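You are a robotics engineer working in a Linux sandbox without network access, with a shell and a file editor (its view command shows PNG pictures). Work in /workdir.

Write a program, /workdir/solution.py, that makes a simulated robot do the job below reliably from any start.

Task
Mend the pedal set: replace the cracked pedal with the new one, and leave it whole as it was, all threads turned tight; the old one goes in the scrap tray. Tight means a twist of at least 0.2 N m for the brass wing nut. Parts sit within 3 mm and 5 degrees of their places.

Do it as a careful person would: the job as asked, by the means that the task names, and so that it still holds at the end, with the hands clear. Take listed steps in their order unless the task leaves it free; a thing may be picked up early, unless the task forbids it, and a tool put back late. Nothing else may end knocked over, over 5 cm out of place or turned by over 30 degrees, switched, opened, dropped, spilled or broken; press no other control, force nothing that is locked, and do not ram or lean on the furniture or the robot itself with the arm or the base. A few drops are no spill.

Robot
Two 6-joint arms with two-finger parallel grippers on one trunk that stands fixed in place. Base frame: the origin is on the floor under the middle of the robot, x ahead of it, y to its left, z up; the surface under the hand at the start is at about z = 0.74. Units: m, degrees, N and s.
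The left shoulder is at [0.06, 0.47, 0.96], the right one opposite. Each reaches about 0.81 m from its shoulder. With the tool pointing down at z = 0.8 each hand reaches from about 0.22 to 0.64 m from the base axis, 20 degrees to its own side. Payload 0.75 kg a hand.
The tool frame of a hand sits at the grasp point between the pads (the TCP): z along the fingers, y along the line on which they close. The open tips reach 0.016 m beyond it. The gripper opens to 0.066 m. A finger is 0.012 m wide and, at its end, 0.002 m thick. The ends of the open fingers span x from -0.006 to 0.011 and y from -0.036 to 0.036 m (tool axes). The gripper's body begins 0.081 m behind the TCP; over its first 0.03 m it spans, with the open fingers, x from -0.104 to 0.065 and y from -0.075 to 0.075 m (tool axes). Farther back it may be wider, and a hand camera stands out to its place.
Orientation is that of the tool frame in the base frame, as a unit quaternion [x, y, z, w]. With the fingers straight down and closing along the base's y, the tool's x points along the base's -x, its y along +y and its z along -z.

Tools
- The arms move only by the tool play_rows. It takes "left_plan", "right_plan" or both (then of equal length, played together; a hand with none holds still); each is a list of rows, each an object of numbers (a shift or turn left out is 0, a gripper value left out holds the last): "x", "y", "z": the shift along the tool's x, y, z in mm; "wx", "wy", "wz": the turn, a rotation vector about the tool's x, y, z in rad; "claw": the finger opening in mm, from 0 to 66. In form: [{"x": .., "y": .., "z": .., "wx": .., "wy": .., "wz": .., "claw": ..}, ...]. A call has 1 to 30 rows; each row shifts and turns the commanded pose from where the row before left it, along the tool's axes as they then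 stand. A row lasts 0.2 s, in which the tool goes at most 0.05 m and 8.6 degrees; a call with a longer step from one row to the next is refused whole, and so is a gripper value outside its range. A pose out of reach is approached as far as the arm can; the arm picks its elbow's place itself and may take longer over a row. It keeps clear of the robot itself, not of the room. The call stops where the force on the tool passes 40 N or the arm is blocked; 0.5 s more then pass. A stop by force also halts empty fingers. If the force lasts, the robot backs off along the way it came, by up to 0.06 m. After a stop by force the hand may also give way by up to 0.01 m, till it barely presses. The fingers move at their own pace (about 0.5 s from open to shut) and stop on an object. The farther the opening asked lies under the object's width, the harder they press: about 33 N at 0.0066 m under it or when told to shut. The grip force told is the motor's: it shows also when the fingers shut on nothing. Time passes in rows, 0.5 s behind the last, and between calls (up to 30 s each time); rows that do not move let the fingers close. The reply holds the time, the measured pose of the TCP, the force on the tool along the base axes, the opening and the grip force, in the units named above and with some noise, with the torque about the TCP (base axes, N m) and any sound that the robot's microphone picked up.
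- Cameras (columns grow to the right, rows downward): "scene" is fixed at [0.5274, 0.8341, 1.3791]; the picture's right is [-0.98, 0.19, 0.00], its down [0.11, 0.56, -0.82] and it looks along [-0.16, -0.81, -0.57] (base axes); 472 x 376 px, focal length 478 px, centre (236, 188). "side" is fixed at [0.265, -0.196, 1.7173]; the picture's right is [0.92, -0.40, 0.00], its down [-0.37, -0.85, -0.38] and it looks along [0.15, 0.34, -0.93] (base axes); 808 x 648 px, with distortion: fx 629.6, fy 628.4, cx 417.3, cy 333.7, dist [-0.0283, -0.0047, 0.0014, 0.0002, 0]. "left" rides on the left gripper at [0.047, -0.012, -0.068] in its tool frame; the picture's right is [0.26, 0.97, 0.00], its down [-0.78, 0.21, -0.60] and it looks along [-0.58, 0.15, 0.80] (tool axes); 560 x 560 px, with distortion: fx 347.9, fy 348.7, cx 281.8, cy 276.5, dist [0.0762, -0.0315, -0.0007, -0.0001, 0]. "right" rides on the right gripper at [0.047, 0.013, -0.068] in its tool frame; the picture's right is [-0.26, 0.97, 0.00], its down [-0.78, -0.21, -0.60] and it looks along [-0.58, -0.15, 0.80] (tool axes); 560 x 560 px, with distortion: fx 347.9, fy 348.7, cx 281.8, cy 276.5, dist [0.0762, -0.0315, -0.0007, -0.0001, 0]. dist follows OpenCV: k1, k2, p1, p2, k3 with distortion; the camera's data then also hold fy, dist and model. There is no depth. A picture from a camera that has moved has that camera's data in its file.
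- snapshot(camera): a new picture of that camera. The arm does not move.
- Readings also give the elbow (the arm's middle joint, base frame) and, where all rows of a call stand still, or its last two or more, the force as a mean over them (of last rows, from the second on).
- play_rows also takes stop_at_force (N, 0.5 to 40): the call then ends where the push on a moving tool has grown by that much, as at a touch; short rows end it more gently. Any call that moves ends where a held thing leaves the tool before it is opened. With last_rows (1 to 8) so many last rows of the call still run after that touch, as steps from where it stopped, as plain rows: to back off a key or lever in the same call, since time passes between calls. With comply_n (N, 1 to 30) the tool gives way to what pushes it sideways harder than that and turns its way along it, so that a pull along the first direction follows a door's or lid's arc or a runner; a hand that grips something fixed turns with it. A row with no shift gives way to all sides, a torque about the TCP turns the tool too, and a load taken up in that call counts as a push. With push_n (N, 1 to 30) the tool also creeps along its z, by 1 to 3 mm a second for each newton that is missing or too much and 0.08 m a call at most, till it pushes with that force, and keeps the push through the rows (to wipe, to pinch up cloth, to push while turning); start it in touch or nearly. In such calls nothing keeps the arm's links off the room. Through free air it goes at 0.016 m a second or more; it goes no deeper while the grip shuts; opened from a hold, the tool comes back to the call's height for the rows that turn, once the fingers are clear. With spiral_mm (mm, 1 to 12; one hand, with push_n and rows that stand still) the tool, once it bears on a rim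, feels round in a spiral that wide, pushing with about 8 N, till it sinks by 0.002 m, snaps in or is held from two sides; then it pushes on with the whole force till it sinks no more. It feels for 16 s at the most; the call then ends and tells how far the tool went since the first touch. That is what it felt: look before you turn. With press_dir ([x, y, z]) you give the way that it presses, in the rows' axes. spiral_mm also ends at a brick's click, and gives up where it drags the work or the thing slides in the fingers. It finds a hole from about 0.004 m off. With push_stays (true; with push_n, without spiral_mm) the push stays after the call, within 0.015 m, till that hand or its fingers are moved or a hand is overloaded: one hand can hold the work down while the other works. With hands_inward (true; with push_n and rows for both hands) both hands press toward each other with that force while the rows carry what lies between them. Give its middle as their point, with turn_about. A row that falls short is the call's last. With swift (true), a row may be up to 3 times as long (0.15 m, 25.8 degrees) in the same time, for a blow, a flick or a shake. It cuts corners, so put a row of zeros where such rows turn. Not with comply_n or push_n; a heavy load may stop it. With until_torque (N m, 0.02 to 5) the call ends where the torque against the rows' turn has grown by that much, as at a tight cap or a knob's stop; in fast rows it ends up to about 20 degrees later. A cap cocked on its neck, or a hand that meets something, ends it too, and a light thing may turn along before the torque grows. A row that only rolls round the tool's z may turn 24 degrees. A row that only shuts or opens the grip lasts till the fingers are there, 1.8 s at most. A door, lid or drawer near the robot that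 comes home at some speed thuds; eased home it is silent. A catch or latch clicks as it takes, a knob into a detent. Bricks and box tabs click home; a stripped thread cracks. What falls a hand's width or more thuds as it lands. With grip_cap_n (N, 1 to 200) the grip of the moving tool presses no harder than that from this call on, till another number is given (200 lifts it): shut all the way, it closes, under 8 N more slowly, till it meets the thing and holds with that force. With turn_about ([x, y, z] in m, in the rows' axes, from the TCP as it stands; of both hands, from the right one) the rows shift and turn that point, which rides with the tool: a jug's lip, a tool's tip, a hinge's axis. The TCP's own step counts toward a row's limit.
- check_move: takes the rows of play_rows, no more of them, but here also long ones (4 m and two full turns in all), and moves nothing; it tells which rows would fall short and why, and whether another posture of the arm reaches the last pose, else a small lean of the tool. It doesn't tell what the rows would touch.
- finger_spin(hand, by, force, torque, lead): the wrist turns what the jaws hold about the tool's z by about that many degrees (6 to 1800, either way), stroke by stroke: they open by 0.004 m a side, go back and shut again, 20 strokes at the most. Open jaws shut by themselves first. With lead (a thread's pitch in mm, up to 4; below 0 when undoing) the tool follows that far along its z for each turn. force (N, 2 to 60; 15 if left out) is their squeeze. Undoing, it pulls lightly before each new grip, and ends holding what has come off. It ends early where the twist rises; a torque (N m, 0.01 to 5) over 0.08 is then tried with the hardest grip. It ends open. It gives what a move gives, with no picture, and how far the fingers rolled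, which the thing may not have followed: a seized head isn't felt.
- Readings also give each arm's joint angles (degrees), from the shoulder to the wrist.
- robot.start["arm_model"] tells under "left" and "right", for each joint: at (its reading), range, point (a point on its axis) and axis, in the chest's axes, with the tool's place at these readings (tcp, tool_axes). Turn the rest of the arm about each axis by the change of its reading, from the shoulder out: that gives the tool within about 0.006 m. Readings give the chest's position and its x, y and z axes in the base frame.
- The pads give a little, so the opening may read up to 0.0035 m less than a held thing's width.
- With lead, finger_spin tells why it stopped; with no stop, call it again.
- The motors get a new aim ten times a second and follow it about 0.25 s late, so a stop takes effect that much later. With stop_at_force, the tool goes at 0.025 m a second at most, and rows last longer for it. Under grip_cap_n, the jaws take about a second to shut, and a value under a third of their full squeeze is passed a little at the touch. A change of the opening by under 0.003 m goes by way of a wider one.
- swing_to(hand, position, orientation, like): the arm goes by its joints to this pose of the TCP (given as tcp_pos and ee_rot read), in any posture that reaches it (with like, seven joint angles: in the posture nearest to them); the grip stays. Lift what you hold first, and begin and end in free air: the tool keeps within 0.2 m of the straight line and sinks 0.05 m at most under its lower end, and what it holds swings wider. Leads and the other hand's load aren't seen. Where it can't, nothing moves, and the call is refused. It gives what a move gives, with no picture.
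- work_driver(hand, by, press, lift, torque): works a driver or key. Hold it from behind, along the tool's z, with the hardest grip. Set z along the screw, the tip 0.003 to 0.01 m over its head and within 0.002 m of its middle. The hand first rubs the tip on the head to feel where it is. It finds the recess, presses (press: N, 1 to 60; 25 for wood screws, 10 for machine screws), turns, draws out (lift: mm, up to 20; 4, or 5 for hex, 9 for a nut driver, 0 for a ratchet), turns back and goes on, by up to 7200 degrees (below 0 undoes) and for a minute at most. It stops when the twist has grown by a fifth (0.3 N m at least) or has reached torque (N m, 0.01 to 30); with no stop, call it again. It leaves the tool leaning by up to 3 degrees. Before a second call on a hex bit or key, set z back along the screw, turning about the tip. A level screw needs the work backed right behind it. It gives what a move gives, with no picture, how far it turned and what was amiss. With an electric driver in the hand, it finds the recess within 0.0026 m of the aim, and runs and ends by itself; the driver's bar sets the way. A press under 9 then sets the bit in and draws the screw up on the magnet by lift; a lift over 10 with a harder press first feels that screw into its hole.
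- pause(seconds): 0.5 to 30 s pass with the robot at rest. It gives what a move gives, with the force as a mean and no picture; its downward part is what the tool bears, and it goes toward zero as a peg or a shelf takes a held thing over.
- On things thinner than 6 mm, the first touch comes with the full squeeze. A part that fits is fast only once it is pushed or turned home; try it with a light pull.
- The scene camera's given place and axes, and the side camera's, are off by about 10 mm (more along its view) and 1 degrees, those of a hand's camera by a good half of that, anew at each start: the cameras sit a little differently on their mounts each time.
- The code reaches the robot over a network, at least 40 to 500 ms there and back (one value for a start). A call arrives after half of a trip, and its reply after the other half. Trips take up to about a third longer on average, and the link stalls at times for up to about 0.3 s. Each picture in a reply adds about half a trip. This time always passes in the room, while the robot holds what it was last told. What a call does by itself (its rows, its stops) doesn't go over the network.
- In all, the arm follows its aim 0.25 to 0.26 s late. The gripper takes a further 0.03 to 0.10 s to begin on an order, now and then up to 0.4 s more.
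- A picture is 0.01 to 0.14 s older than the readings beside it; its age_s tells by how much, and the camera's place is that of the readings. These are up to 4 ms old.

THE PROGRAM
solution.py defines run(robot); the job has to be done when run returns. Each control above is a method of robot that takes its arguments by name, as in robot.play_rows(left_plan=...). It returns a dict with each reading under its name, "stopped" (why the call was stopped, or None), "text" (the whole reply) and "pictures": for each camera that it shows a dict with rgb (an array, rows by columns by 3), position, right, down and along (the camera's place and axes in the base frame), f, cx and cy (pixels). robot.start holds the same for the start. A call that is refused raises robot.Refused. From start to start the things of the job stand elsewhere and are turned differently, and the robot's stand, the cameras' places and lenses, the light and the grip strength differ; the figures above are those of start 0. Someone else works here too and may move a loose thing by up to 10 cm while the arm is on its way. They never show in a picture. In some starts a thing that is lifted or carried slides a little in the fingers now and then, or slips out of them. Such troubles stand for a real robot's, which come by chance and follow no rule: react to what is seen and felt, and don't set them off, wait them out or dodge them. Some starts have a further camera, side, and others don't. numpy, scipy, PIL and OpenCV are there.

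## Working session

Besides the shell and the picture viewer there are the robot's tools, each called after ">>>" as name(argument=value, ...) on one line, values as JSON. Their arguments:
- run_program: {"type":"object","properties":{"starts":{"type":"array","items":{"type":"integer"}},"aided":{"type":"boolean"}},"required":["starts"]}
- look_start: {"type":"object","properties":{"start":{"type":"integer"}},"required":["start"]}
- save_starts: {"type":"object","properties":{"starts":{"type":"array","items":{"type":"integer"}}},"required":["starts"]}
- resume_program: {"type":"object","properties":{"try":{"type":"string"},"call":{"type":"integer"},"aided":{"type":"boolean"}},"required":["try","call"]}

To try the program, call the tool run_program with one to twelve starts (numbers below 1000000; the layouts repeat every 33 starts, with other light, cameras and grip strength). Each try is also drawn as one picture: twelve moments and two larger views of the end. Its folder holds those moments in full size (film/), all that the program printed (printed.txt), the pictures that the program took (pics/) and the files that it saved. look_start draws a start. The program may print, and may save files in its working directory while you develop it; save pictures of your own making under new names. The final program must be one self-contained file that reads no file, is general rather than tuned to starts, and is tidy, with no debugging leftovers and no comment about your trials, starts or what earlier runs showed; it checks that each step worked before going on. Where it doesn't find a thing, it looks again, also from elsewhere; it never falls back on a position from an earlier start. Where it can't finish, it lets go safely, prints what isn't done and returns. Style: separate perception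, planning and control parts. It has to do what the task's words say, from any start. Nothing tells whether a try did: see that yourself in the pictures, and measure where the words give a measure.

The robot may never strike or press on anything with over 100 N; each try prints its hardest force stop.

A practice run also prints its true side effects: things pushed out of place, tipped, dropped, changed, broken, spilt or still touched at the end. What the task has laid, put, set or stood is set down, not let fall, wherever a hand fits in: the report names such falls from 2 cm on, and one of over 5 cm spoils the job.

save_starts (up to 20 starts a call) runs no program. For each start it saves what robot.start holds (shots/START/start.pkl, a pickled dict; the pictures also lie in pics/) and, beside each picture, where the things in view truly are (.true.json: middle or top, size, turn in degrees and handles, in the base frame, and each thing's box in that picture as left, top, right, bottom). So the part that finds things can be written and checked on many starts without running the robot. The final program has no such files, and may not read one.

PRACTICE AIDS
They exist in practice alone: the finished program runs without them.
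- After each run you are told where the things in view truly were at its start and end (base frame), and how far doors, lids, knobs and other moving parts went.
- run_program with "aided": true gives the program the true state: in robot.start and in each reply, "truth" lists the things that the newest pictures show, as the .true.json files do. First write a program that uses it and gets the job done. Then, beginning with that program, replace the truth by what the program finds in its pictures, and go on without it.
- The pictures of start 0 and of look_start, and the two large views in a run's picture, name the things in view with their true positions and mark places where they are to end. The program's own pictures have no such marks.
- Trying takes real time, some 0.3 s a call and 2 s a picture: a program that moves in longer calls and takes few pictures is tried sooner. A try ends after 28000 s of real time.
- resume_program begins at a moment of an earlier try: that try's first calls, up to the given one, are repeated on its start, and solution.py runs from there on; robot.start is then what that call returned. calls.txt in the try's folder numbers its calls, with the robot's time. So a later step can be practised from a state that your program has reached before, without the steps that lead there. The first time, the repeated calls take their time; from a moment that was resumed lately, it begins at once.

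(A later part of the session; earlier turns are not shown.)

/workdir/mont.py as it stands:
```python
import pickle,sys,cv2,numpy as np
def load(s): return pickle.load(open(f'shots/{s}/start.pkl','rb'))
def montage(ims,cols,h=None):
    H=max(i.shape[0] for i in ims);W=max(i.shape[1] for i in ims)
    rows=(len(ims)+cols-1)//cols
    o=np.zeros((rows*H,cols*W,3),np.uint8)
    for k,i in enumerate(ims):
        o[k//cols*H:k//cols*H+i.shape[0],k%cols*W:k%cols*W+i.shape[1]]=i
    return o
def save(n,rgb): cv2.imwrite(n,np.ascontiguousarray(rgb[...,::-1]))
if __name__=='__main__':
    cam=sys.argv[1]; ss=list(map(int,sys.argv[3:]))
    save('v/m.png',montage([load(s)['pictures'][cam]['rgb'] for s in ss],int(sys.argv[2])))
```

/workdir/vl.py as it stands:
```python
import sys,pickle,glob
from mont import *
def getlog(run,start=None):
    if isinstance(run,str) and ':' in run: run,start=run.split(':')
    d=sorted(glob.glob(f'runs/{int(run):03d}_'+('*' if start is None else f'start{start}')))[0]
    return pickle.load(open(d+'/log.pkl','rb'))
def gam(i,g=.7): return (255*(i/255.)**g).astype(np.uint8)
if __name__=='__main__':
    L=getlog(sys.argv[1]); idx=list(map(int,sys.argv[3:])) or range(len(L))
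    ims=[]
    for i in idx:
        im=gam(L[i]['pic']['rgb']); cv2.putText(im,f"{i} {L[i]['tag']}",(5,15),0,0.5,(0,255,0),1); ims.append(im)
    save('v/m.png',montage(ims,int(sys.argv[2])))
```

```bash
cd /workdir && cat src/m_arm.py src/p_threads.py src/d_gone.py e.py mk.sh build.py
```

```text
# ======================================================================================
# Control: one arm
# ======================================================================================

ROW_KEYS = ("x", "y", "z", "wx", "wy", "wz")


class Stuck(Exception):
    """The job cannot go on."""


class Retry(Exception):
    """A step went wrong in a way that a new look and a new try may mend."""


class Lost(Retry):
    """A part has slipped out of the arm's fingers or off its place, somewhere near `last`."""

    def __init__(self, arm, name, last):
        super().__init__(f"the {name} has slipped away")
        self.arm, self.name, self.last = arm, name, last


class Arm:
    """Knows where its tool truly is, and allows for the sag and friction of its soft joints."""

    def __init__(self, robot, hand):
        self.robot, self.hand = robot, hand
        chest = frame(np.array(robot.start["chest axes"]).T, robot.start["chest position"])
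        self.chain = Chain(robot.start["arm_model"][hand], chest)
        self.offsets = np.zeros(6)
        self.mount = camera_mount(hand)
        self.slack = np.zeros(6)        # the joints' aims beyond their sag, within friction's play
        self.strain = np.zeros(6)       # and beyond that, where the tool is held back
        self.picture_shifts = []
        self.lens = None
        self.load = None                # the name of the thing in the fingers
        self.held = np.eye(4)           # and its frame in tool axes
        self.take(robot.start)

    def take(self, reply):
        def told(name):
            return reply[f"{self.hand}_{name}"]

        self.read = frame(Rotation.from_quat(told("ee_rot")).as_matrix(), told("tcp_pos"))
        self.joints = self.chain.inverse(self.read, rad(told("joint angles"))[Chain.JOINTS])
        self.width = told("gripper_width")
        self.force, self.torque = np.array(told("force")), np.array(told("wrist_torque"))
        self.stopped = reply.get("stopped")
        if self.stopped:
            self.slack[:] = self.strain[:] = 0

    @property
    def pose(self):
        return self.chain.forward(self.joints + self.offsets)

    @property
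    def load_pose(self):
        return self.pose @ self.held

    @property
    def load_bottom(self):
        return apply(self.load_pose, KINDS[self.load].shape.points)[:, 2].min()

    def play(self, rows, **options):
        self.take(self.robot.play_rows(**{self.hand + "_plan": rows}, **options))
        if self.load and self.width < KINDS[self.load].width - 0.005:
            name, self.load = self.load, None
            raise Lost(self, name, self.load_pose)

    def claw(self, width):
        self.load = None
        self.play([{"claw": 1000 * width}])

    def look(self):
        view = View(self.robot.snapshot(camera=self.hand)["pictures"][self.hand])
        told = view.pose @ inv(camera_mount(self.hand))
        self.picture_shifts.append(told[:3, 3] - self.read[:3, 3])
        told[:3, 3] -= np.median(self.picture_shifts, 0)
        view.joints = self.chain.inverse(told, self.joints)
        view.width = self.width
        return self.settle(view)

    def settle(self, view):
        """Give the view the camera's pose as best known, and leave the fingers out of it."""
        view.tool = self.chain.forward(view.joints + self.offsets)
        view.mount, view.pose = self.mount, view.tool @ self.mount
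        view.clear()
        hide_fingers(view, self.mount, view.width)
        return view

    def solve(self, T):
        """The joint readings at which the tool truly is at T."""
        seed = self.joints + self.offsets
        turned = self.chain.forward(seed)
        z = T[:3, 2]
        lean = rotation(np.cross(turned[:3, 2], z) / max(0.5, np.sqrt((1 + turned[:3, 2] @ z) / 2)))
        q = self.chain.inverse(frame(lean @ turned[:3, :3], T[:3, 3]), seed)
        q = self.chain.inverse(T, self.chain.roll_to(q, T)) - self.offsets
        q[5] = wrap(q[5])
        return q

    def margin(self, T):
        """How far the pose is from being out of reach; 0.01 m counts as much as 5 degrees."""
        if self.chain.stretch(T) > 0:
            return -self.chain.stretch(T)
        q = self.solve(T)
        room = np.minimum(q - self.chain.limits[:, 0], self.chain.limits[:, 1] - q).min()
        return min(-self.chain.stretch(T), room * 0.01 / rad(5))

    def path(self, T, step, joints=None):
        """Joint readings along the straight way to T; the last joint turns evenly."""
        joints = self.joints if joints is None else joints
        q, way = joints + self.offsets, []
        start, T = self.chain.forward(q), self.chain.within_reach(T)
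        goal = self.solve(T)
        swing = np.arccos(np.clip(start[:3, 2] @ T[:3, 2], -1, 1))
        roll = goal[5] - joints[5]
        turn = np.hypot(abs(roll) + abs(goal[0] - joints[0]), swing)
        count = int(max(norm(T[:3, 3] - start[:3, 3]) / step, turn / rad(6.5))) + 1
        for t in np.arange(1, count) / count:
            now = self.chain.forward(q)
            z = unit(start[:3, 2] + t * (T[:3, 2] - start[:3, 2]))
            there = frame(rotation(np.cross(now[:3, 2], z)) @ now[:3, :3],
                          start[:3, 3] + t * (T[:3, 3] - start[:3, 3]))
            q = self.chain.inverse(self.chain.within_reach(there), q)
            q[5] = joints[5] + self.offsets[5] + t * roll
            way.append(q - self.offsets)
        return way + [goal]

    def lag(self, q):
        """How far the joints' aims lie from their readings at rest: middle and half range."""
        arm = norm((apply(self.chain.forward(q), [0, 0, -0.15]) - self.chain.shoulder)[:2])
        return (rad([0, -2.3 * arm, -0.55, 0, 0, 0]),
                rad([0.27, 1.5 * arm, 0.43, 0.18, 0.13, 0.4]))

    def follow(self, way, lead=1.0):
        """Play a list of joint readings; `lead` is the share of the friction's play taken up."""
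        while way and not self.play_part(way[:24], lead):
            way = way[24:]

    def play_part(self, way, lead):
        q, before, slack = self.joints, self.joints, self.slack.copy()
        aims = [q + self.lag(q)[0] + slack]
        for goal in way:
            sag, band = self.lag(goal)
            push = np.clip((goal - q) / rad(0.12), -1, 1)
            slack = np.clip(slack + lead * (push * band - abs(push) * slack), -band, band)
            q = goal
            aims.append(q + sag + slack)
        if self.play_aims(np.array(aims) + self.strain):
            return True
        ahead, moved = slack + q - self.joints, self.joints - before
        seen = np.clip(ahead, -band, band)
        sure = 0.7 * np.clip((abs(moved) - rad(0.15)) / rad(0.3), 0, 1)
        self.slack = seen + sure * (np.where(slack * moved > 0, np.sign(moved) * band, seen) - seen)
        self.strain += ahead - self.slack
        return False

    def play_aims(self, aims):
        """Move the joints' aims from the first of the list through the rest; True if stopped."""
        poses, rows = [self.chain.forward(q) for q in aims], []
        for last, aim in zip(poses, poses[1:]):
            move = untwist(inv(last) @ aim)
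            parts = int(max(norm(move[:3]) / 0.049, norm(move[3:]) / rad(8.4))) + 1
            for k in range(parts):
                part = untwist(inv(blend(last, aim, k / parts)) @ blend(last, aim, (k + 1) / parts))
                rows.append(dict(zip(ROW_KEYS, map(float, np.r_[1000 * part[:3], part[3:]]))))
        for k in range(0, len(rows), 30):
            self.play(rows[k:k + 30])
            if self.stopped:
                return True
        return False

    def relax(self):
        """Take back what the aims have run ahead since the strain was last set to zero."""
        rest = self.joints + self.lag(self.joints)[0]
        self.play_aims(np.linspace(rest + self.slack + self.strain, rest, 4))
        self.slack[:] = self.strain[:] = 0

    def miss(self, T):
        error = untwist(inv(self.pose) @ T)
        return max(norm(error[:3]), 0.06 * norm(error[3:]))

    def resistance(self, since):
        """How much farther the aim has run ahead of the tool than when the strain was `since`."""
        return norm(self.chain.forward(self.joints, True)[1][:3] @ (self.strain - since))

    def go(self, T, within=None, step=0.03):
        """Go straight to T, and with `within` correct until that near or held back."""
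        self.follow(self.path(T, step))
        strain = self.strain.copy()
        for _ in range(5 if within else 0):
            if self.stopped or self.miss(T) < within or self.resistance(strain) > 0.005:
                break
            self.follow(self.path(T, step), lead=0.7)

    def bring(self, pose, within=None, step=0.03):
        """The same for the thing in the fingers."""
        self.go(pose @ inv(self.held), within, step)

    def go_by(self, poses, step=0.03):
        way = [self.joints]
        for T in poses:
            way += self.path(T, step, way[-1])
        self.follow(way[1:])

    def travel(self, T, height=CLEAR_HEIGHT + FINGER_TIP, step=0.04):
        """Go to T; where it is not straight above or below, no lower than `height` on the way."""
        now = self.pose
        if norm((T - now)[:2, 3]) < 0.012 and norm(rotvec(now[:3, :3].T @ T[:3, :3])) < rad(6):
            return self.go(T, step=step)
        first = [raised(now, height - now[2, 3])] if now[2, 3] < height - 0.003 else []
        last = [raised(T, height - T[2, 3])] if T[2, 3] < height - 0.003 else []
        self.go_by(first + last + [T], step)

    def roll(self, angle):
        """Turn the last joint alone, about the tool's z."""
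        count = int(abs(angle) / rad(22)) + 1
        self.play([{"wz": angle / count}] * count)
        self.slack[5] = self.lag(self.joints)[1][5] * np.sign(angle) * self.chain.roll_sense


# ======================================================================================
# Control: the wing nuts
# ======================================================================================

PAST_WINGS = 0.052                  # the opening at which the fingers can pass the wings
TIGHT = 0.42                        # N m beyond the wrist's own friction


def room_to_roll(arm, T, sense):
    """How far the wrist is, at T, from where a half turn of a nut best begins."""
    return abs(arm.solve(T)[5] + sense * arm.chain.roll_sense * np.pi / 2)


def nut_grip(arm, pose, sense):
    return min((grip for _, grip in nut_grips(sense)),
               key=lambda grip: room_to_roll(arm, pose @ grip, sense))


def thread_start(arm, place):
    """How best to set the held nut on its stud: its frame in that of its place."""
    return min((level(0, 0, THREAD, yaw) for yaw in rad(np.arange(0, 360, 15))),
               key=lambda T: room_to_roll(arm, place @ T @ inv(arm.held), ON))


def reach_back(hands, arm, name, grip, before, sense):
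    """After a half turn from `before`: note where the nut is now, open and go back for the next."""
    scene = hands.scene
    askew = inv(scene.place(name)) @ scene.pose(name)
    askew[:2, 3] = apply(inv(scene.place(name)), (before + arm.pose)[:3, 3] / 2)[:2]
    askew[2, 3] = np.clip(askew[2, 3] - sense * PITCH / 2, 0, THREAD)
    scene.askew[name] = askew
    if DEBUG > 1: print('   stroke', arm.width, apply(inv(scene.pose(name) @ grip), [before[:3, 3], arm.pose[:3, 3]]).ravel() * 1e3)
    arm.claw(PAST_WINGS)
    if (off := norm((arm.pose - scene.pose(name))[:2, 3])) > 0.003:
        arm.go(shift(*(scene.pose(name) - arm.pose)[:2, 3]) @ arm.pose, within=off / 3)
    arm.roll(-sense * np.pi)
    if arm.miss(scene.pose(name) @ grip) > 0.0015:
        arm.go(scene.pose(name) @ grip, within=0.001)


def comes_away(arm):
    """Pull lightly; True if the nut follows."""
    low = arm.pose
    for _ in range(2):
        arm.go(raised(low, 0.008), step=0.004)
        if DEBUG: print('  pull', (arm.pose - low)[:3, 3] * 1e3, arm.force)
        if arm.pose[2, 3] - low[2, 3] > 0.005:
            return True
    arm.relax()
    arm.go(low, step=0.004)
    return False


def unscrew(hands, arm, name):
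    """Turn a nut off its stud by half turns, and keep hold of it."""
    grip, spare = nut_grip(arm, hands.scene.pose(name), OFF), 0
    hands.reach_round(arm, name, grip)
    for _ in range(30):
        hands.pinch(arm, name)
        before = arm.pose
        arm.roll(OFF * np.pi)
        spare += (hands.scene.pose(name) - hands.scene.place(name))[2, 3] > THREAD - PITCH / 4
        if spare % 3 == 2 and comes_away(arm):
            arm.load, arm.held = name, inv(grip)
            return
        reach_back(hands, arm, name, grip, before, OFF)
    hands.let_go(arm, name)
    raise Stuck(f"the {name} does not come off")


def tighten(arm, first, idle):
    """Turn on in small steps; True once the twist is enough, else end half a turn from `first`."""
    twists = []
    for _ in range(120):
        arm.play([{"wz": rad(2)}, {}, {}, {}])
        twists.append(arm.torque[2] - idle)
        turned = abs(arm.joints[5] - first)
        if len(twists) >= 4 and np.mean(twists[-4:]) > TIGHT:
            if DEBUG: print('  tight', '%.2f' % idle, np.array(twists), '%.0f' % np.degrees(turned), arm.width)
            return True
        if turned > rad(235):
            break
    if DEBUG: print('  not tight', '%.2f' % idle, np.array(twists))
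    arm.roll(np.pi - turned)
    return False


def screw_on(hands, arm, name):
    """Turn a nut that sits on its stud down by half turns, until it is tight."""
    grip, idle = nut_grip(arm, hands.scene.pose(name), ON), [0.15]
    hands.reach_round(arm, name, grip)
    for stroke in range(24):
        hands.pinch(arm, name)
        before, first = arm.pose, arm.joints[5]
        arm.play([{"wz": np.pi / 30}] * 30, until_torque=0.15)
        if not arm.stopped:
            idle.append(arm.torque[2])
        elif tighten(arm, first, np.median(idle)):
            if DEBUG: print('  strokes', stroke, apply(inv(hands.scene.place(name)), arm.pose[:3, 3]) * 1e3)
            hands.let_go(arm, name)
            return
        reach_back(hands, arm, name, grip, before, ON)
    hands.let_go(arm, name)
    raise Stuck(f"the {name} does not take")


# ======================================================================================
# Perception: finding a part that has fallen, and may lie anyhow
# ======================================================================================


def edge_nearness(view, blur):
    """For each of six directions, how near each pixel is to an edge that faces that way."""
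    log = np.log(view.image + 10)
    slope = np.stack([cv2.Sobel(log, -1, 1, 0), cv2.Sobel(log, -1, 0, 1)], -1) / 8
    maps = []
    for x, y in circle(1, 12)[:6]:
        across, along = (np.linalg.norm(slope @ way, axis=2) for way in ([x, y], [-y, x]))
        edge = (across > 0.065) & (along < 0.5 * across) & (view.free > 0)
        distance = cv2.distanceTransform((~edge).astype(np.uint8), cv2.DIST_L2, 3)
        maps.append(1 / (1 + (distance / blur) ** 2))
    return np.where(view.free > 0, maps - 0.7 * np.mean(maps, 0), 0.1).astype(np.float32)


def edge_scores(view, nearness, shape, pose, shifts):
    """How well the shape's outline lies on edges, for the pose moved by each of the shifts."""
    to_camera = inv(view.pose)
    points, _, normal, _ = shape.outline(view, to_camera @ pose, everywhere=True)
    pick = slice(None, None, len(points) // 40 + 1)
    ways = np.round(np.arctan2(normal[pick, 1], normal[pick, 0]) / rad(30)).astype(int) % 6
    moved = apply(to_camera @ pose, points[pick]) + (shifts @ to_camera[:3, :3].T)[:, None]
    uv = np.clip(view.pixels(moved.astype(np.float32)), 0, len(view.free) - 1).astype(int)
    return nearness[ways, uv[..., 1], uv[..., 0]].sum(1) / max(len(ways), 1)


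def brassiest(views, spots, count):
    """Those of the spots at which all the views show yellow, or a glint."""
    def brass(view):
        log = np.log(view.image + 10)
        like = np.maximum(4 * log @ [-1, 2, -1], 4 * log[..., 1] - 21).clip(0, 1) * (log[..., 1] > 4)
        like = np.where(view.free > 0, cv2.GaussianBlur(like, (0, 0), 6), 0.1)
        return sample(like.astype(np.float32), view.project(spots)).clip(0.02, 0.4)

    return spots[np.argsort(-np.prod([brass(view) for view in views], 0))[:count]]


def attitudes(kind, yaw):
    """Ways in which a part may be turned after a fall."""
    if kind is NUT:
        return [level(0, 0, 0, turn) @ frame(rotation([roll, 0, 0])) @ level(0, 0, 0, spin)
                for turn in rad(np.arange(0, 360, 15))
                for roll, spin in rad([(0, 0), (180, 0), (92, 14), (92, -14)])]
    random = np.random.default_rng(0)
    turns = random.normal(0, rad([8, 8, 14]), (300, 3)) * random.uniform(0, 2, (300, 3))
    return [level(0, 0, 0, yaw + turn[2]) @ frame(rotation([*turn[:2], 0])) for turn in turns]


def track_freely(views, shape, guess, leeway=0.01, reaches=(16, 12, 8, 5, 3, 2)):
    """The pose of a thing at any slant that is within a few millimetres of the guess."""
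    fit = refine(views, shape, lambda x, view: inv(view.pose) @ guess @ twist(x), np.zeros(6),
                 [leeway] * 3 + [leeway * 20] * 3, reaches)
    return guess @ twist(fit.x), fit


def find_fallen(views, kind, near, radius):
    """The pose of a part that lies within the radius of `near`, at any height, or None."""
    shape, step = kind.shape.plain(), 0.004 if kind is NUT else 0.011
    corners = shape.corners.reshape(-1, 3)
    middle = (corners.min(0) + corners.max(0)) / 2
    centre = np.r_[apply(near, middle)[:2], BENCH]
    shifts = np.concatenate([plane_grid([-radius] * 2, [radius] * 2, step, z).reshape(-1, 3)
                             for z in np.arange(0.006, HANDLE_TOP + 0.015, step)])
    if kind is NUT:
        shifts = brassiest(views, centre + shifts, 2000) - centre
    maps, starts = [edge_nearness(view, 800 * step) for view in views], []
    for turn in attitudes(kind, yaw_of(near)):
        pose = shift(*centre) @ turn @ shift(*-middle)
        above = shifts[shifts[:, 2] + apply(pose, corners)[:, 2].min() > BENCH - step]
        if len(above):
            scores = sum(edge_scores(*pair, shape, pose, above) for pair in zip(views, maps))
            starts.append((scores.max(), shift(*above[scores.argmax()]) @ pose))
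    starts = [pose for _, pose in sorted(starts, key=lambda start: -start[0])[:30]]
    starts += [seen.pose for view in views if (seen := find(view, kind, upright(near), radius))]
    found = [track_freely(views, shape, pose) for pose in [near, *starts]]
    pose, fit = max(found, key=lambda item: item[1].share ** 2 * item[1].count)
    if DEBUG: print('  fallen', pose[:3, 3] * 1e3, '%.0f %.0f' % tuple(np.degrees([yaw_of(pose), tilt_of(pose)])), '%.2f %d' % (fit.share, fit.count), np.array(fit.shares), sum(norm((p - pose)[:3, 3]) < .003 for p, _ in found), 'next %.2f' % max([f.share for p, f in found if norm((p - pose)[:3, 3]) > .01 and f.count > 60] + [0]))
    return pose if fit.share > 0.62 and fit.count > 70 else None


import random
TRAP={'on':0,'left':None}; DROPS=globals().get('DROPS',()); LAST=globals().get('LAST',99)
_play=Arm.play
def _trapped(self,rows,**o):
    if TRAP['on'] and self.load and TRAP['left'] is not None:
        if TRAP['left']<len(rows):
            k=TRAP['left']; TRAP['left']=None; rows=[dict(r) for r in rows[:k+3]]; rows[k]['claw']=min(66,1000*self.width+5)
            name=self.load; self.load=None; _play(self,rows); _play(self,[{'claw':0}]); print('  TRAP',name); raise Lost(self,name,self.load_pose)
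        TRAP['left']-=len(rows)
    _play(self,rows,**o)
Arm.play=_trapped
def _wrap(f):
    def g(*a):
        TRAP['on']+=1
        try: return f(*a)
        finally: TRAP['on']-=1
    return g
Hands.lift=_wrap(Hands.lift); Hands.carry=_wrap(Hands.carry)
def run(robot):
    import time
    R=Spy(robot); rnd=random.Random(str(robot.start['left_tcp_pos'])+str(robot.start['right_tcp_pos']))
    try:
        J=restore(R) if 'STATE' in globals() else Job(R); J.k=getattr(J,'k',0); J.scene.__dict__.setdefault('holds',{})
        if getattr(J,'lost',None): J.hands.withdraw(J.lost[0]); J.hands.find_again(*J.lost); J.lost=None
        for words,step,*a in J.steps()[J.k:LAST]:
            R.tag=step.__name__+''.join('_'+x.replace(' ','') for x in a)
            print('==',R.tag,'call',R.n,'t %.0f'%R.last['t'],'cpu %.0f'%time.process_time())
            TRAP['left']=rnd.randint(2,22) if J.k+1 in DROPS else None
            J.attempt(step,*a); J.lost=None; J.k+=1; checkpoint(R,J,str(J.k))
        if J.k==14: J.clear_hands()
        _print('done',R.n,'t %.0f'%R.last['t'])
    except Exception as e:
        import traceback; print(traceback.format_exc()[-700:]); _print('FAILED',R.tag,R.n,repr(e)[:150])
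        for A in J.hands.arms.values(): A.load=None; A.look()
    finally: R.dump()
#!/bin/bash
# mk.sh "python settings" [state.pkl]
echo "$1" > cfg.py; python3 build.py devlib.py $2 cfg.py e.py; python3 -m pyflakes solution.py 2>/dev/null | grep -v "redefin\|imported" | head
import glob,sys,base64,zlib
HEAD='''from dataclasses import dataclass, replace
from itertools import islice, product
from typing import NamedTuple

import cv2
import numpy as np
from scipy.optimize import least_squares
from scipy.spatial.transform import Rotation

'''
def source(extra=()):
    out=HEAD+''.join(open(f).read() for f in sorted(glob.glob('src/*.py')))
    for f in extra:
        if f.endswith('.pkl'): out+='STATE=%r\n'%base64.b64encode(zlib.compress(open(f,'rb').read())).decode()
        else: out+=open(f).read()
    return out
if __name__=='__main__': open('solution.py','w').write(source(sys.argv[1:]).rstrip()+'\n')
```

```bash
cd /workdir && cat vv.py t35.py; cat runs/031_start8/calls.txt | sed -n 275,345p | cut -c1-150; ls runs/031_start8/ runs/031_start8/pics | head -30
```

```text
# vv.py scale RUN:start idx... [RUN:start idx...]  -> v/m.png, with the fitted housing/held overlay omitted
from dev import *
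import sys
ims=[]; z=float(sys.argv[1])
for a in sys.argv[2:]:
    if ':' in a: L=getlog(a); run=a
    else:
        e=L[int(a)]; im=cv2.resize(gam(e['pic']['rgb']),None,fx=z,fy=z,interpolation=cv2.INTER_AREA); cv2.putText(im,'%s %s n%d'%(run,a,e['n']),(4,14),0,.45,(0,255,0),1); ims.append(im)
save('v/m.png',montage(ims,max(1,int(1500/ims[0].shape[1]))))
from dev import *
import sys
run=sys.argv[1]; L=getlog(run)
for i,e in enumerate(L):
    if sys.argv[2] in e['tag']: print(i,e['n'],end=' | ')
275 530.5 s snapshot
276 539.3 s play_rows
277 539.8 s snapshot
278 542.8 s play_rows
279 543.2 s snapshot
280 553.6 s play_rows
281 559.4 s play_rows
282 560.7 s play_rows
283 561.1 s snapshot
284 562.6 s play_rows
285 563.9 s play_rows
286 565.0 s play_rows
287 566.1 s play_rows
288 567.3 s play_rows
289 569.0 s play_rows
290 570.1 s play_rows
291 571.2 s play_rows
292 572.3 s play_rows
293 573.4 s play_rows
294 574.5 s play_rows
295 577.5 s play_rows
296 577.9 s snapshot
297 585.3 s play_rows
298 586.5 s play_rows
299 592.2 s play_rows
300 597.5 s play_rows
301 597.9 s snapshot
302 599.9 s play_rows
303 601.2 s play_rows
304 602.3 s play_rows
305 604.5 s play_rows
306 606.2 s play_rows
307 608.2 s play_rows
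308 611.7 s play_rows
309 613.4 s play_rows
310 613.9 s snapshot
311 617.6 s play_rows
312 618.0 s snapshot
313 624.0 s play_rows
314 629.3 s play_rows
315 629.7 s snapshot
316 637.1 s play_rows
317 637.6 s snapshot
318 640.5 s play_rows
319 640.9 s snapshot
320 648.8 s play_rows
321 653.1 s play_rows
322 653.5 s snapshot
323 655.1 s play_rows
324 656.3 s play_rows
325 657.4 s play_rows
326 658.5 s play_rows
327 660.2 s play_rows
328 661.3 s play_rows
329 662.4 s play_rows
330 663.5 s play_rows
331 664.6 s play_rows
332 665.8 s play_rows
333 667.1 s play_rows
334 670.0 s play_rows
335 670.4 s snapshot
336 676.7 s play_rows
337 681.4 s play_rows
338 681.8 s snapshot
339 683.9 s play_rows
340 685.3 s play_rows
341 687.5 s play_rows
342 689.4 s play_rows
343 692.9 s play_rows
344 694.6 s play_rows
345 695.0 s snapshot
runs/031_start8/:
calls.txt
film
film.png
log.pkl
pics
printed.txt
solution.py
trace.txt

runs/031_start8/pics:
315_left.json
315_left.png
317_left.json
317_left.png
320_left.json
320_left.png
323_left.json
323_left.png
325_left.json
325_left.png
329_left.json
329_left.png
343_left.json
343_left.png
348_left.json
348_left.png
358_left.json
358_left.png
360_left.json
```

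```bash
cd /workdir && python3 t35.py 31:8 take; echo; grep -n "def getlog" -A12 dev.py; grep -n "def gam" -A4 dev.py
```

```text
5 283 | 6 296 | 7 301 | 8 310 | 9 312 | 10 315 | 11 317 | 12 319 | 13 322 | 14 335 | 15 338 | 16 345 | 17 347 | 18 350 | 19 352 | 20 354 | 21 358 | 22 371 | 23 374 | 24 383 | 25 385 | 26 388 | 27 390 | 28 392 | 29 396 | 30 404 | 31 406 | 32 409 | 33 422 | 34 425 | 35 427 | 36 429 | 37 431 | 38 434 | 39 447 | 40 449 | 41 457 | 42 459 | 43 461 | 44 463 | 45 465 | 46 468 | 47 476 | 48 478 | 49 486 | 50 488 | 51 491 | 52 493 | 53 495 | 54 498 | 55 508 | 56 511 | 57 519 | 58 521 | 59 523 | 60 525 | 61 527 | 62 528 | 63 529 | 
```

```bash
cd /workdir && cat > vc.py <<'E'
# vc.py RUN:start x0 y0 x1 y1 scale idx... crop
from dev import *
import sys
L=getlog(sys.argv[1]); x0,y0,x1,y1=map(int,sys.argv[2:6]); z=float(sys.argv[6]); ims=[]
for a in sys.argv[7:]:
    e=L[int(a)]; im=cv2.resize(gam(e['pic']['rgb'])[y0:y1,x0:x1],None,fx=z,fy=z,interpolation=cv2.INTER_CUBIC); cv2.putText(im,'%s n%d'%(a,e['n']),(4,14),0,.45,(0,255,0),1); ims.append(im)
save('v/m.png',montage(ims,max(1,int(1500/ims[0].shape[1]))))
E
python3 vc.py 31:8 130 180 430 480 1.25 5 6 7 8 13 14 15 16 21 22 23 24 46 47 48 49
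```

```text
(no output)
```

View /workdir/v/m.png

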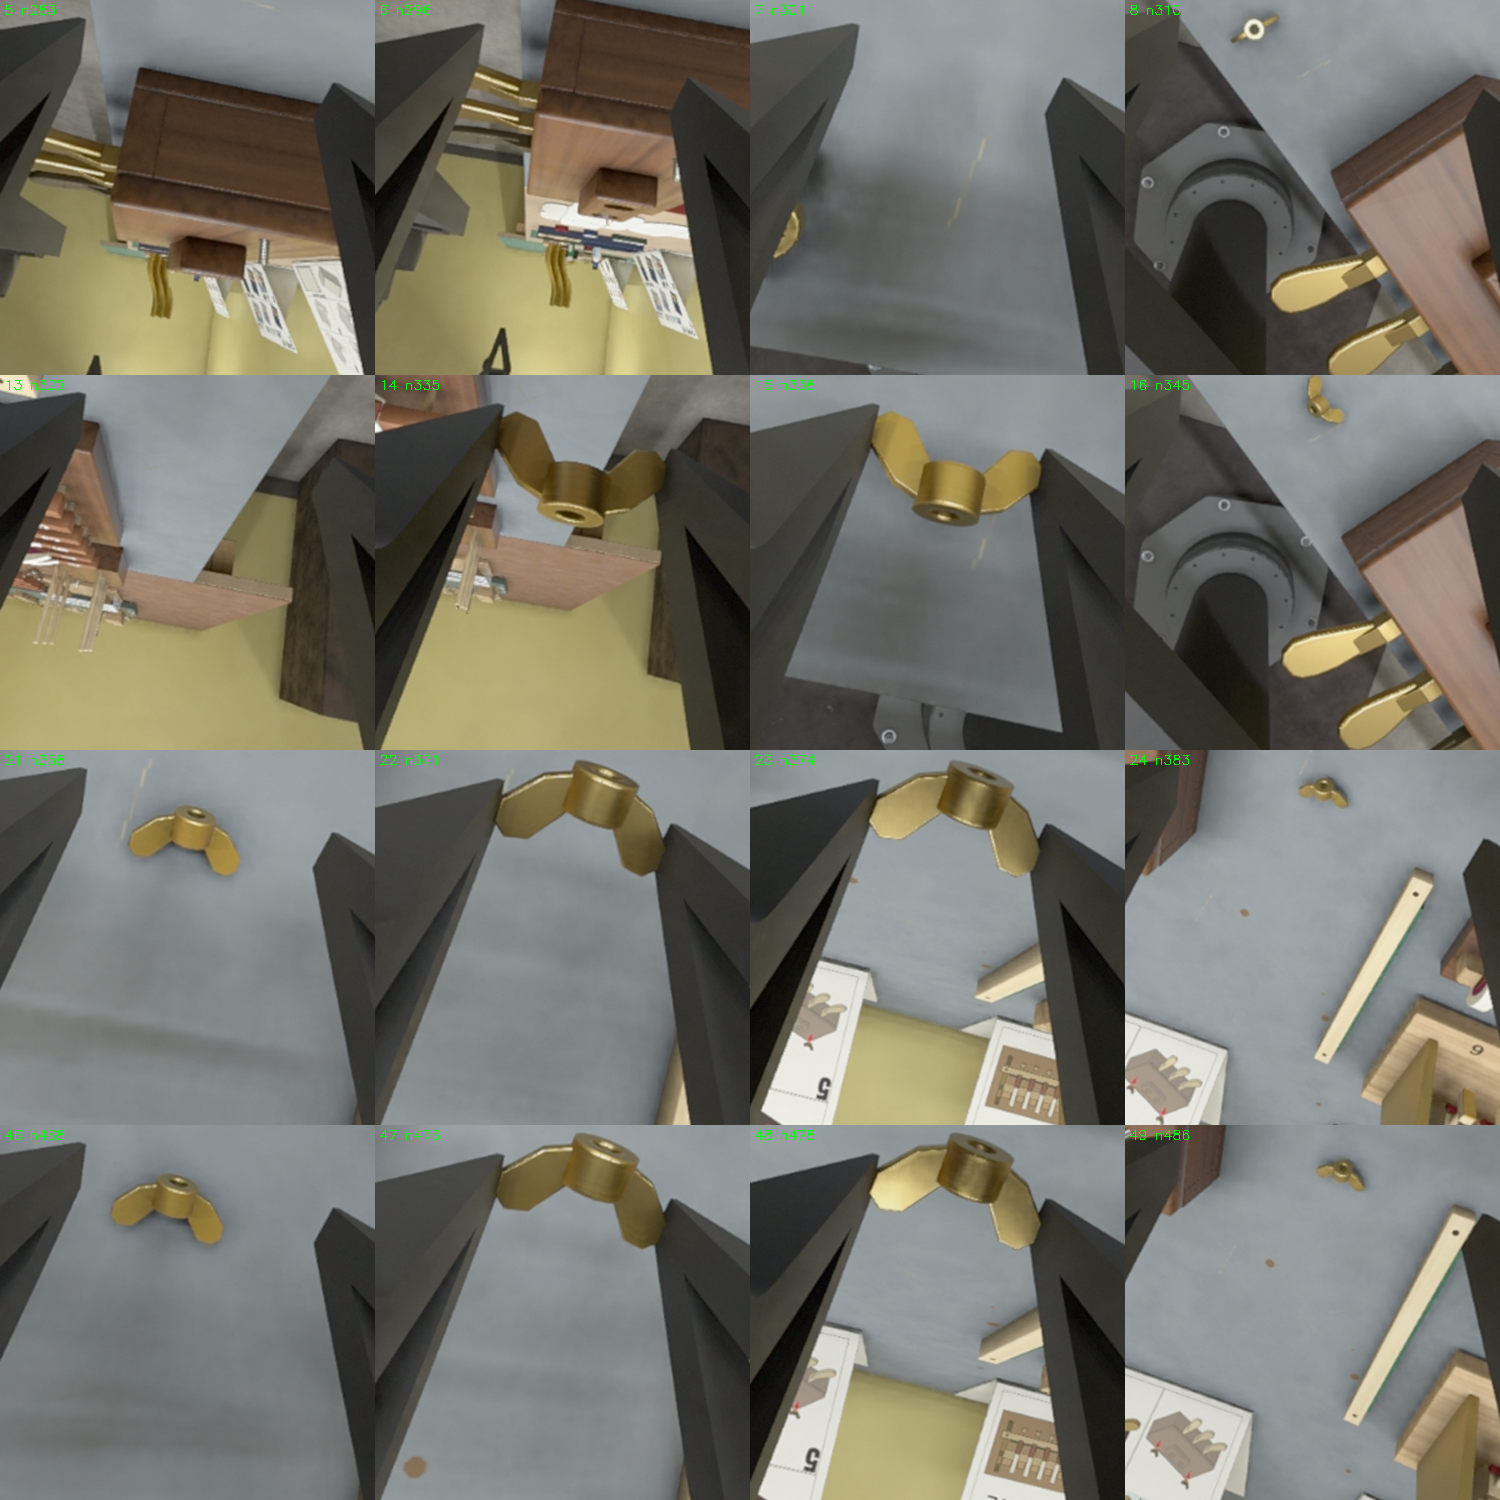

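```bash
cd /workdir && cat devlib.py | head -60; grep -n "getlog" dev.py | head -3; cat src/d_finding.py | sed -n 1,175p
```

```text
# ---- dev only ----
import pickle,base64,zlib
np.set_printoptions(precision=2,suppress=True,linewidth=200)
class Spy:
    """counts calls, logs pictures"""
    def __init__(s,robot,n=0): s.robot=robot; s.start=robot.start; s.n=n; s.log=[]; s.last=robot.start; s.Refused=robot.Refused; s.truth={}; s.tag=''; s.note(robot.start)
    def note(s,r):
        new={}
        for t in r.get('truth') or []: new.setdefault(t['name'],[]).append(t)
        s.truth.update(new)
    def __getattr__(s,name):
        if name.startswith('__'): raise AttributeError(name)
        def f(**k):
            s.n+=1; r=getattr(s.robot,name)(**k); s.note(r)
            if name=='snapshot': s.log.append(dict(tag=s.tag,cam=k['camera'],pic=r['pictures'][k['camera']],n=s.n,truth=r.get('truth'),r={a:b for a,b in s.last.items() if a not in('pictures','text','truth')}))
            elif 'left_tcp_pos' in r:
                s.last=r; x=s.extra()
                if x: print('  [%d]'%s.n,*x)
            return r
        return f
    def extra(s): return [l for l in s.last['text'].split('\n') if l.strip() and not l.startswith(('left_','right_','chest','t:','left joints','right joints','stops so far'))]
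    def dump(s): pickle.dump(s.log,open('log.pkl','wb'))
    def T(s,name,k=0):
        t=s.truth[name][k]; return level(*t['centre'][:2],BENCH,rad(t['yaw']))
    def tell(s,*names):
        for n in names:
            for t in s.truth.get(n,[]): print('    truth',n,t.get('centre'),t.get('size'),t.get('yaw'),t.get('tilt'),t.get('foot_top_z'))
_look=Arm.look
def _logged(self):
    v=_look(self); self.robot.log[-1].update(joints=v.joints,width=v.width,offsets=self.offsets.copy(),mount=self.mount.copy(),tool=v.tool); return v
Arm.look=_logged
class _P(pickle.Pickler):
    def persistent_id(s,o): return 'robot' if isinstance(o,Spy) else None
    def reducer_override(s,o):
        if isinstance(o,type) and globals().get(o.__name__) is o and o.__module__==Spy.__module__: return (eval,('__import__("builtins")._G["%s"]'%o.__name__,))
        return NotImplemented
class _U(pickle.Unpickler):
    def persistent_load(s,i): return s.spy
import builtins,io; builtins._G=globals()
def checkpoint(spy,state,name):
    with open(f'state_{name}.pkl','wb') as f: _P(f).dump((spy.n,spy.truth,state))
    print('CHECKPOINT',name,'call',spy.n)
def restore(spy):
    u=_U(io.BytesIO(zlib.decompress(base64.b64decode(STATE)))); u.spy=spy; spy.n,t,state=u.load(); t.update(spy.truth); spy.truth=t; return state
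def show(A,tag='',H=np.eye(4)):
    T=inv(H)@A.pose; print(tag,'p',T[:3,3]*1e3,'z',np.degrees(T[:2,2]),'yaw %.1f'%np.degrees(np.arctan2(-T[1,0],-T[0,0])),'F',A.force,'T',A.torque,'w',A.width)
DEBUG=2
_out=open('trace.txt','w'); _print=print
def print(*a,**k): _print(*a,file=_out,flush=True,**k)
def stages(robot,names,first=None):
    R=Spy(robot); import time
    try:
        J=restore(R) if 'STATE' in globals() else Job(R)
        for name,f in names:
            print('==',name,'call',R.n,'t %.0f'%R.last['t'],'cpu %.0f'%time.process_time()); R.tag=name; f(J)
            if name[0]!='_': checkpoint(R,J,name)
        _print('done',R.n,'t %.0f'%R.last['t'])
    except Exception as e:
        import traceback; print(traceback.format_exc()[-900:]); _print('FAILED',R.tag,R.n,repr(e)[:150])
    finally: R.dump()
5:from vl import getlog,gam
18:    L=getlog(run); out=[]
# ======================================================================================
# Perception: finding things on the bench and in the hand
# ======================================================================================

# The stretch of bench in front of the robot: least and greatest x and y.
ZONE = np.array([[0.255, -0.46], [0.66, 0.50]])
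# How far a view's pose may be off (m, rad) with the joints' offsets known, and without.
STEADY, SHAKY = (0.0003, 0.0012), (0.006, 0.03)
HALF_TURN = level(0, 0, 0, np.pi)


def upright(pose):
    return level(*pose[:2, 3], BENCH, yaw_of(pose))


def lies_flat(pose):
    return abs(pose[2, 3] - BENCH) < 0.003 and tilt_of(pose) < rad(10)


def apart(A, B):
    """How far two poses of a thing differ over the bench, a hand's width from its middle."""
    ends = [[-0.09, 0, 0], [0.09, 0, 0]]
    return float(np.linalg.norm((apply(A, ends) - apply(B, ends))[:, :2], axis=1).max())


def plane_grid(low, high, cell, z):
    xs, ys = (np.arange(a, b, cell) for a, b in zip(low, high))
    return np.stack(np.meshgrid(xs, ys, [z], indexing="ij"), -1)[:, :, 0]


def bench_likeness(view):
    """For each pixel: 1 where the grey-blue bench shows, -1 where a thing does, else 0."""
    eye = view.pose[:3, 3]
    known = view.free * (view.rays() @ [eye[2] - BENCH, 0, view.front + 0.003 - eye[0]] > 0)
    log = np.log(view.image + 10)
    warmth, light = log[..., 0] - log[..., 2], log.mean(2)
    uv = view.project(plane_grid(*ZONE, 0.006, BENCH).reshape(-1, 3))
    uv = uv[(sample(known, uv) > 0.9) & (abs(sample(light, uv) - 4.75) < 0.8)]
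    if len(uv) < 20:
        return np.zeros_like(view.free)
    warmths, lights = sample(warmth, uv), sample(light, uv)
    bench = warmths < np.percentile(warmths, 12) + 0.06
    warmth, light = warmth - np.median(warmths[bench]), light - np.median(lights[bench])
    likeness = np.minimum.reduce([(0.15 - warmth) / 0.05, (0.42 - light) / 0.08,
                                  (light + 1.0) / 0.15])
    return (np.clip(likeness, -1, 1) * known).astype(np.float32)


def seen_from_above(view, image, grid):
    ahead = apply(inv(view.pose), grid)[..., 2] > 0.03
    return sample(image, view.project(grid)) * ahead


def front_edge(views):
    """The x of the bench's front edge: the farthest step in colour that runs all along it."""
    grid, steps = plane_grid((0.15, -0.4), (0.4, 0.4), 0.004, BENCH), []
    for view in views:
        colour = sample(np.log(view.image + 10), view.project(grid))
        usable = ((seen_from_above(view, view.free, grid)[:-4] > 0.9)
                  & (seen_from_above(view, bench_likeness(view), grid)[4:] > 0.9))
        steps.append(np.where(usable, np.linalg.norm(colour[4:] - colour[:-4], axis=2), -1))
    steps = np.hstack(steps)
    seen, sharp = (steps >= 0).sum(1), (steps > 0.15).sum(1)
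    rows = np.flatnonzero((sharp > 0.6 * seen) & (sharp > 60))
    return float(grid[rows[-1] + 1, 0, 0]) if len(rows) else None


def fill_hulls(mask, hulls, value=1):
    """Fill the convex hull of each set of (row, column) places."""
    for points in hulls:
        hull = cv2.convexHull(np.round(points[:, ::-1] * 16).astype(np.int32))
        cv2.fillConvexPoly(mask, hull, value, cv2.LINE_8, 4)
    return mask


def silhouette_matches(view, likeness, shape, guess, radius, yaws, count):
    """Poses near the guess in which the shape covers things and has bench all round it."""
    corners = shape.corners
    extent = np.linalg.norm(corners[..., :2], axis=2).max()
    cell = float(np.clip(extent / 50, 0.001, 0.003))
    height = guess[2, 3] + corners[..., 2].max() * 0.45
    half = int((extent + corners[..., 2].max()) / cell) + 6
    steps = np.ceil(np.broadcast_to(radius, 2) / cell).astype(int)
    low = guess[:2, 3] - (steps + half) * cell
    grid = plane_grid(low, guess[:2, 3] + (steps + half + 0.5) * cell, cell, height)
    picture, eye = seen_from_above(view, likeness, grid).astype(np.float32), view.pose[:3, 3]
    scores = []
    for yaw in yaws:
        points = apply(level(*guess[:3, 3], yaw), corners) - eye
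        points = eye[:2] + points[..., :2] * (height - eye[2]) / np.minimum(points[..., 2:], -0.01)
        inside = fill_hulls(np.zeros((2 * half + 1,) * 2, np.uint8),
                            (points - guess[:2, 3]) / cell + half)
        ring = cv2.dilate(inside, np.ones((9, 9), np.uint8)) - inside
        kernel = (ring / max(ring.sum(), 1) - inside / max(inside.sum(), 1)) / 2
        scores.append(cv2.matchTemplate(picture, kernel.astype(np.float32), cv2.TM_CCORR))
    scores = np.array(scores)
    offsets = (np.moveaxis(np.indices(scores.shape[1:]), 0, -1) - steps) * cell
    scores -= 0.03 * np.linalg.norm(offsets / radius, axis=2)
    matches = []
    for _ in range(count):
        k, i, j = np.unravel_index(scores.argmax(), scores.shape)
        if scores[k, i, j] < 0.15:
            break
        matches.append(level(*(guess[:2, 3] + offsets[i, j]), guess[2, 3], yaws[k]))
        near = np.linalg.norm(offsets - offsets[i, j], axis=2) < extent / 2
        scores[(abs(wrap(yaws - yaws[k])) < rad(35))[:, None, None] & near] = -1
    return matches


def track(views, shape, guess, reaches=(12, 8, 5, 3, 2), jitter=STEADY, leeway=0.01):
    """The pose of an upright thing that is within a few millimetres of the guess."""
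    def standing(x):
        return guess @ level(x[0], x[1], 0, x[2])

    fit = refine(views, shape, lambda x, view: inv(view.pose) @ standing(x), np.zeros(3),
                 [leeway, leeway, leeway * 20], reaches, jitter=jitter)
    return standing(fit.x), fit


def agreement(view, likeness, shape, placing):
    """How well the shape covers things and has bench round it, and how much of it is in sight."""
    corners = apply(placing, shape.corners)
    corners = corners[corners[..., 2].min(1) > 0.02]
    border = 140
    hulls = np.clip(view.pixels(corners)[..., ::-1], -2000, 2000) + border
    likeness = np.pad(likeness, border)
    inside = fill_hulls(np.zeros(likeness.shape, np.uint8), hulls)
    width = int(np.clip(0.008 * view.focal[0] / norm(placing[:3, 3]), 4, 20))
    ring = cv2.dilate(inside, np.ones((2 * width + 1,) * 2, np.uint8)) - inside
    inside, ring = likeness[inside > 0], likeness[ring > 0]
    known = np.count_nonzero(inside)
    score = ring.sum() / max(np.count_nonzero(ring), 1) - inside.sum() / max(known, 1)
    return score / 2, known / max(len(inside), 1)


class Sighting(NamedTuple):
    pose: np.ndarray      # the thing's frame in the base frame
    placing: np.ndarray   # the same in camera axes
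    whole: float          # how much of it is in sight


def find(view, kind, guess=None, radius=0.13, turn=np.pi, jitter=STEADY, twins=()):
    """Where a thing stands on the bench, near the guess and not where a twin does, or None."""
    if guess is None:
        guess, radius = level(*ZONE.mean(0), BENCH, 0), (ZONE[1] - ZONE[0]) / 2
    likeness = bench_likeness(view)
    turn = min(turn, kind.period / 2)
    yaws = yaw_of(guess) + np.arange(-turn, turn, rad(4))
    poses = silhouette_matches(view, likeness, kind.shape, guess, radius, yaws, 4)
    best, found = 0.0, None
    for pose in poses:
        yaws = yaw_of(pose) + rad(np.arange(-6, 6.1, 1.5))
        for pose in silhouette_matches(view, likeness, kind.shape, pose, 0.025, yaws, 1):
            pose, fit = track([view], kind.shape, pose, jitter=jitter)
            score, whole = agreement(view, likeness, kind.shape, fit.placings[0])
            merit = score + 0.5 * fit.share + 0.2 * whole
            if DEBUG > 2: print('   cand %.2f whole %.2f share %.2f n %d' % (score, whole, fit.share, fit.count), pose[:2, 3] * 1e3, '%.0f' % np.degrees(yaw_of(pose)))
            sure = score > 0.55 and fit.share > max(0.4, 1.2 - score) and fit.count >= 35
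            if sure and merit > best and all(norm((pose - T)[:3, 3]) > 0.015 for T in twins):
                best, found = merit, Sighting(pose, fit.placings[0], whole)
    return found


def right_way_round(views, housing):
    """The housing's pose, or that turned by half, whichever has the pedals where they show."""
    maps = [bench_likeness(view) for view in views]
    return max((housing, housing @ HALF_TURN), key=lambda pose: sum(
        agreement(view, likeness, HOUSING.shape, inv(view.pose) @ pose)[0]
        for view, likeness in zip(views, maps)))


def dull_slots(view, housing):
    """The slots whose pedals show in the view and have lost their shine, as a cracked one has."""
    eye, shine = apply(inv(housing), view.pose[:3, 3]), {}
    for slot in SLOTS:
```

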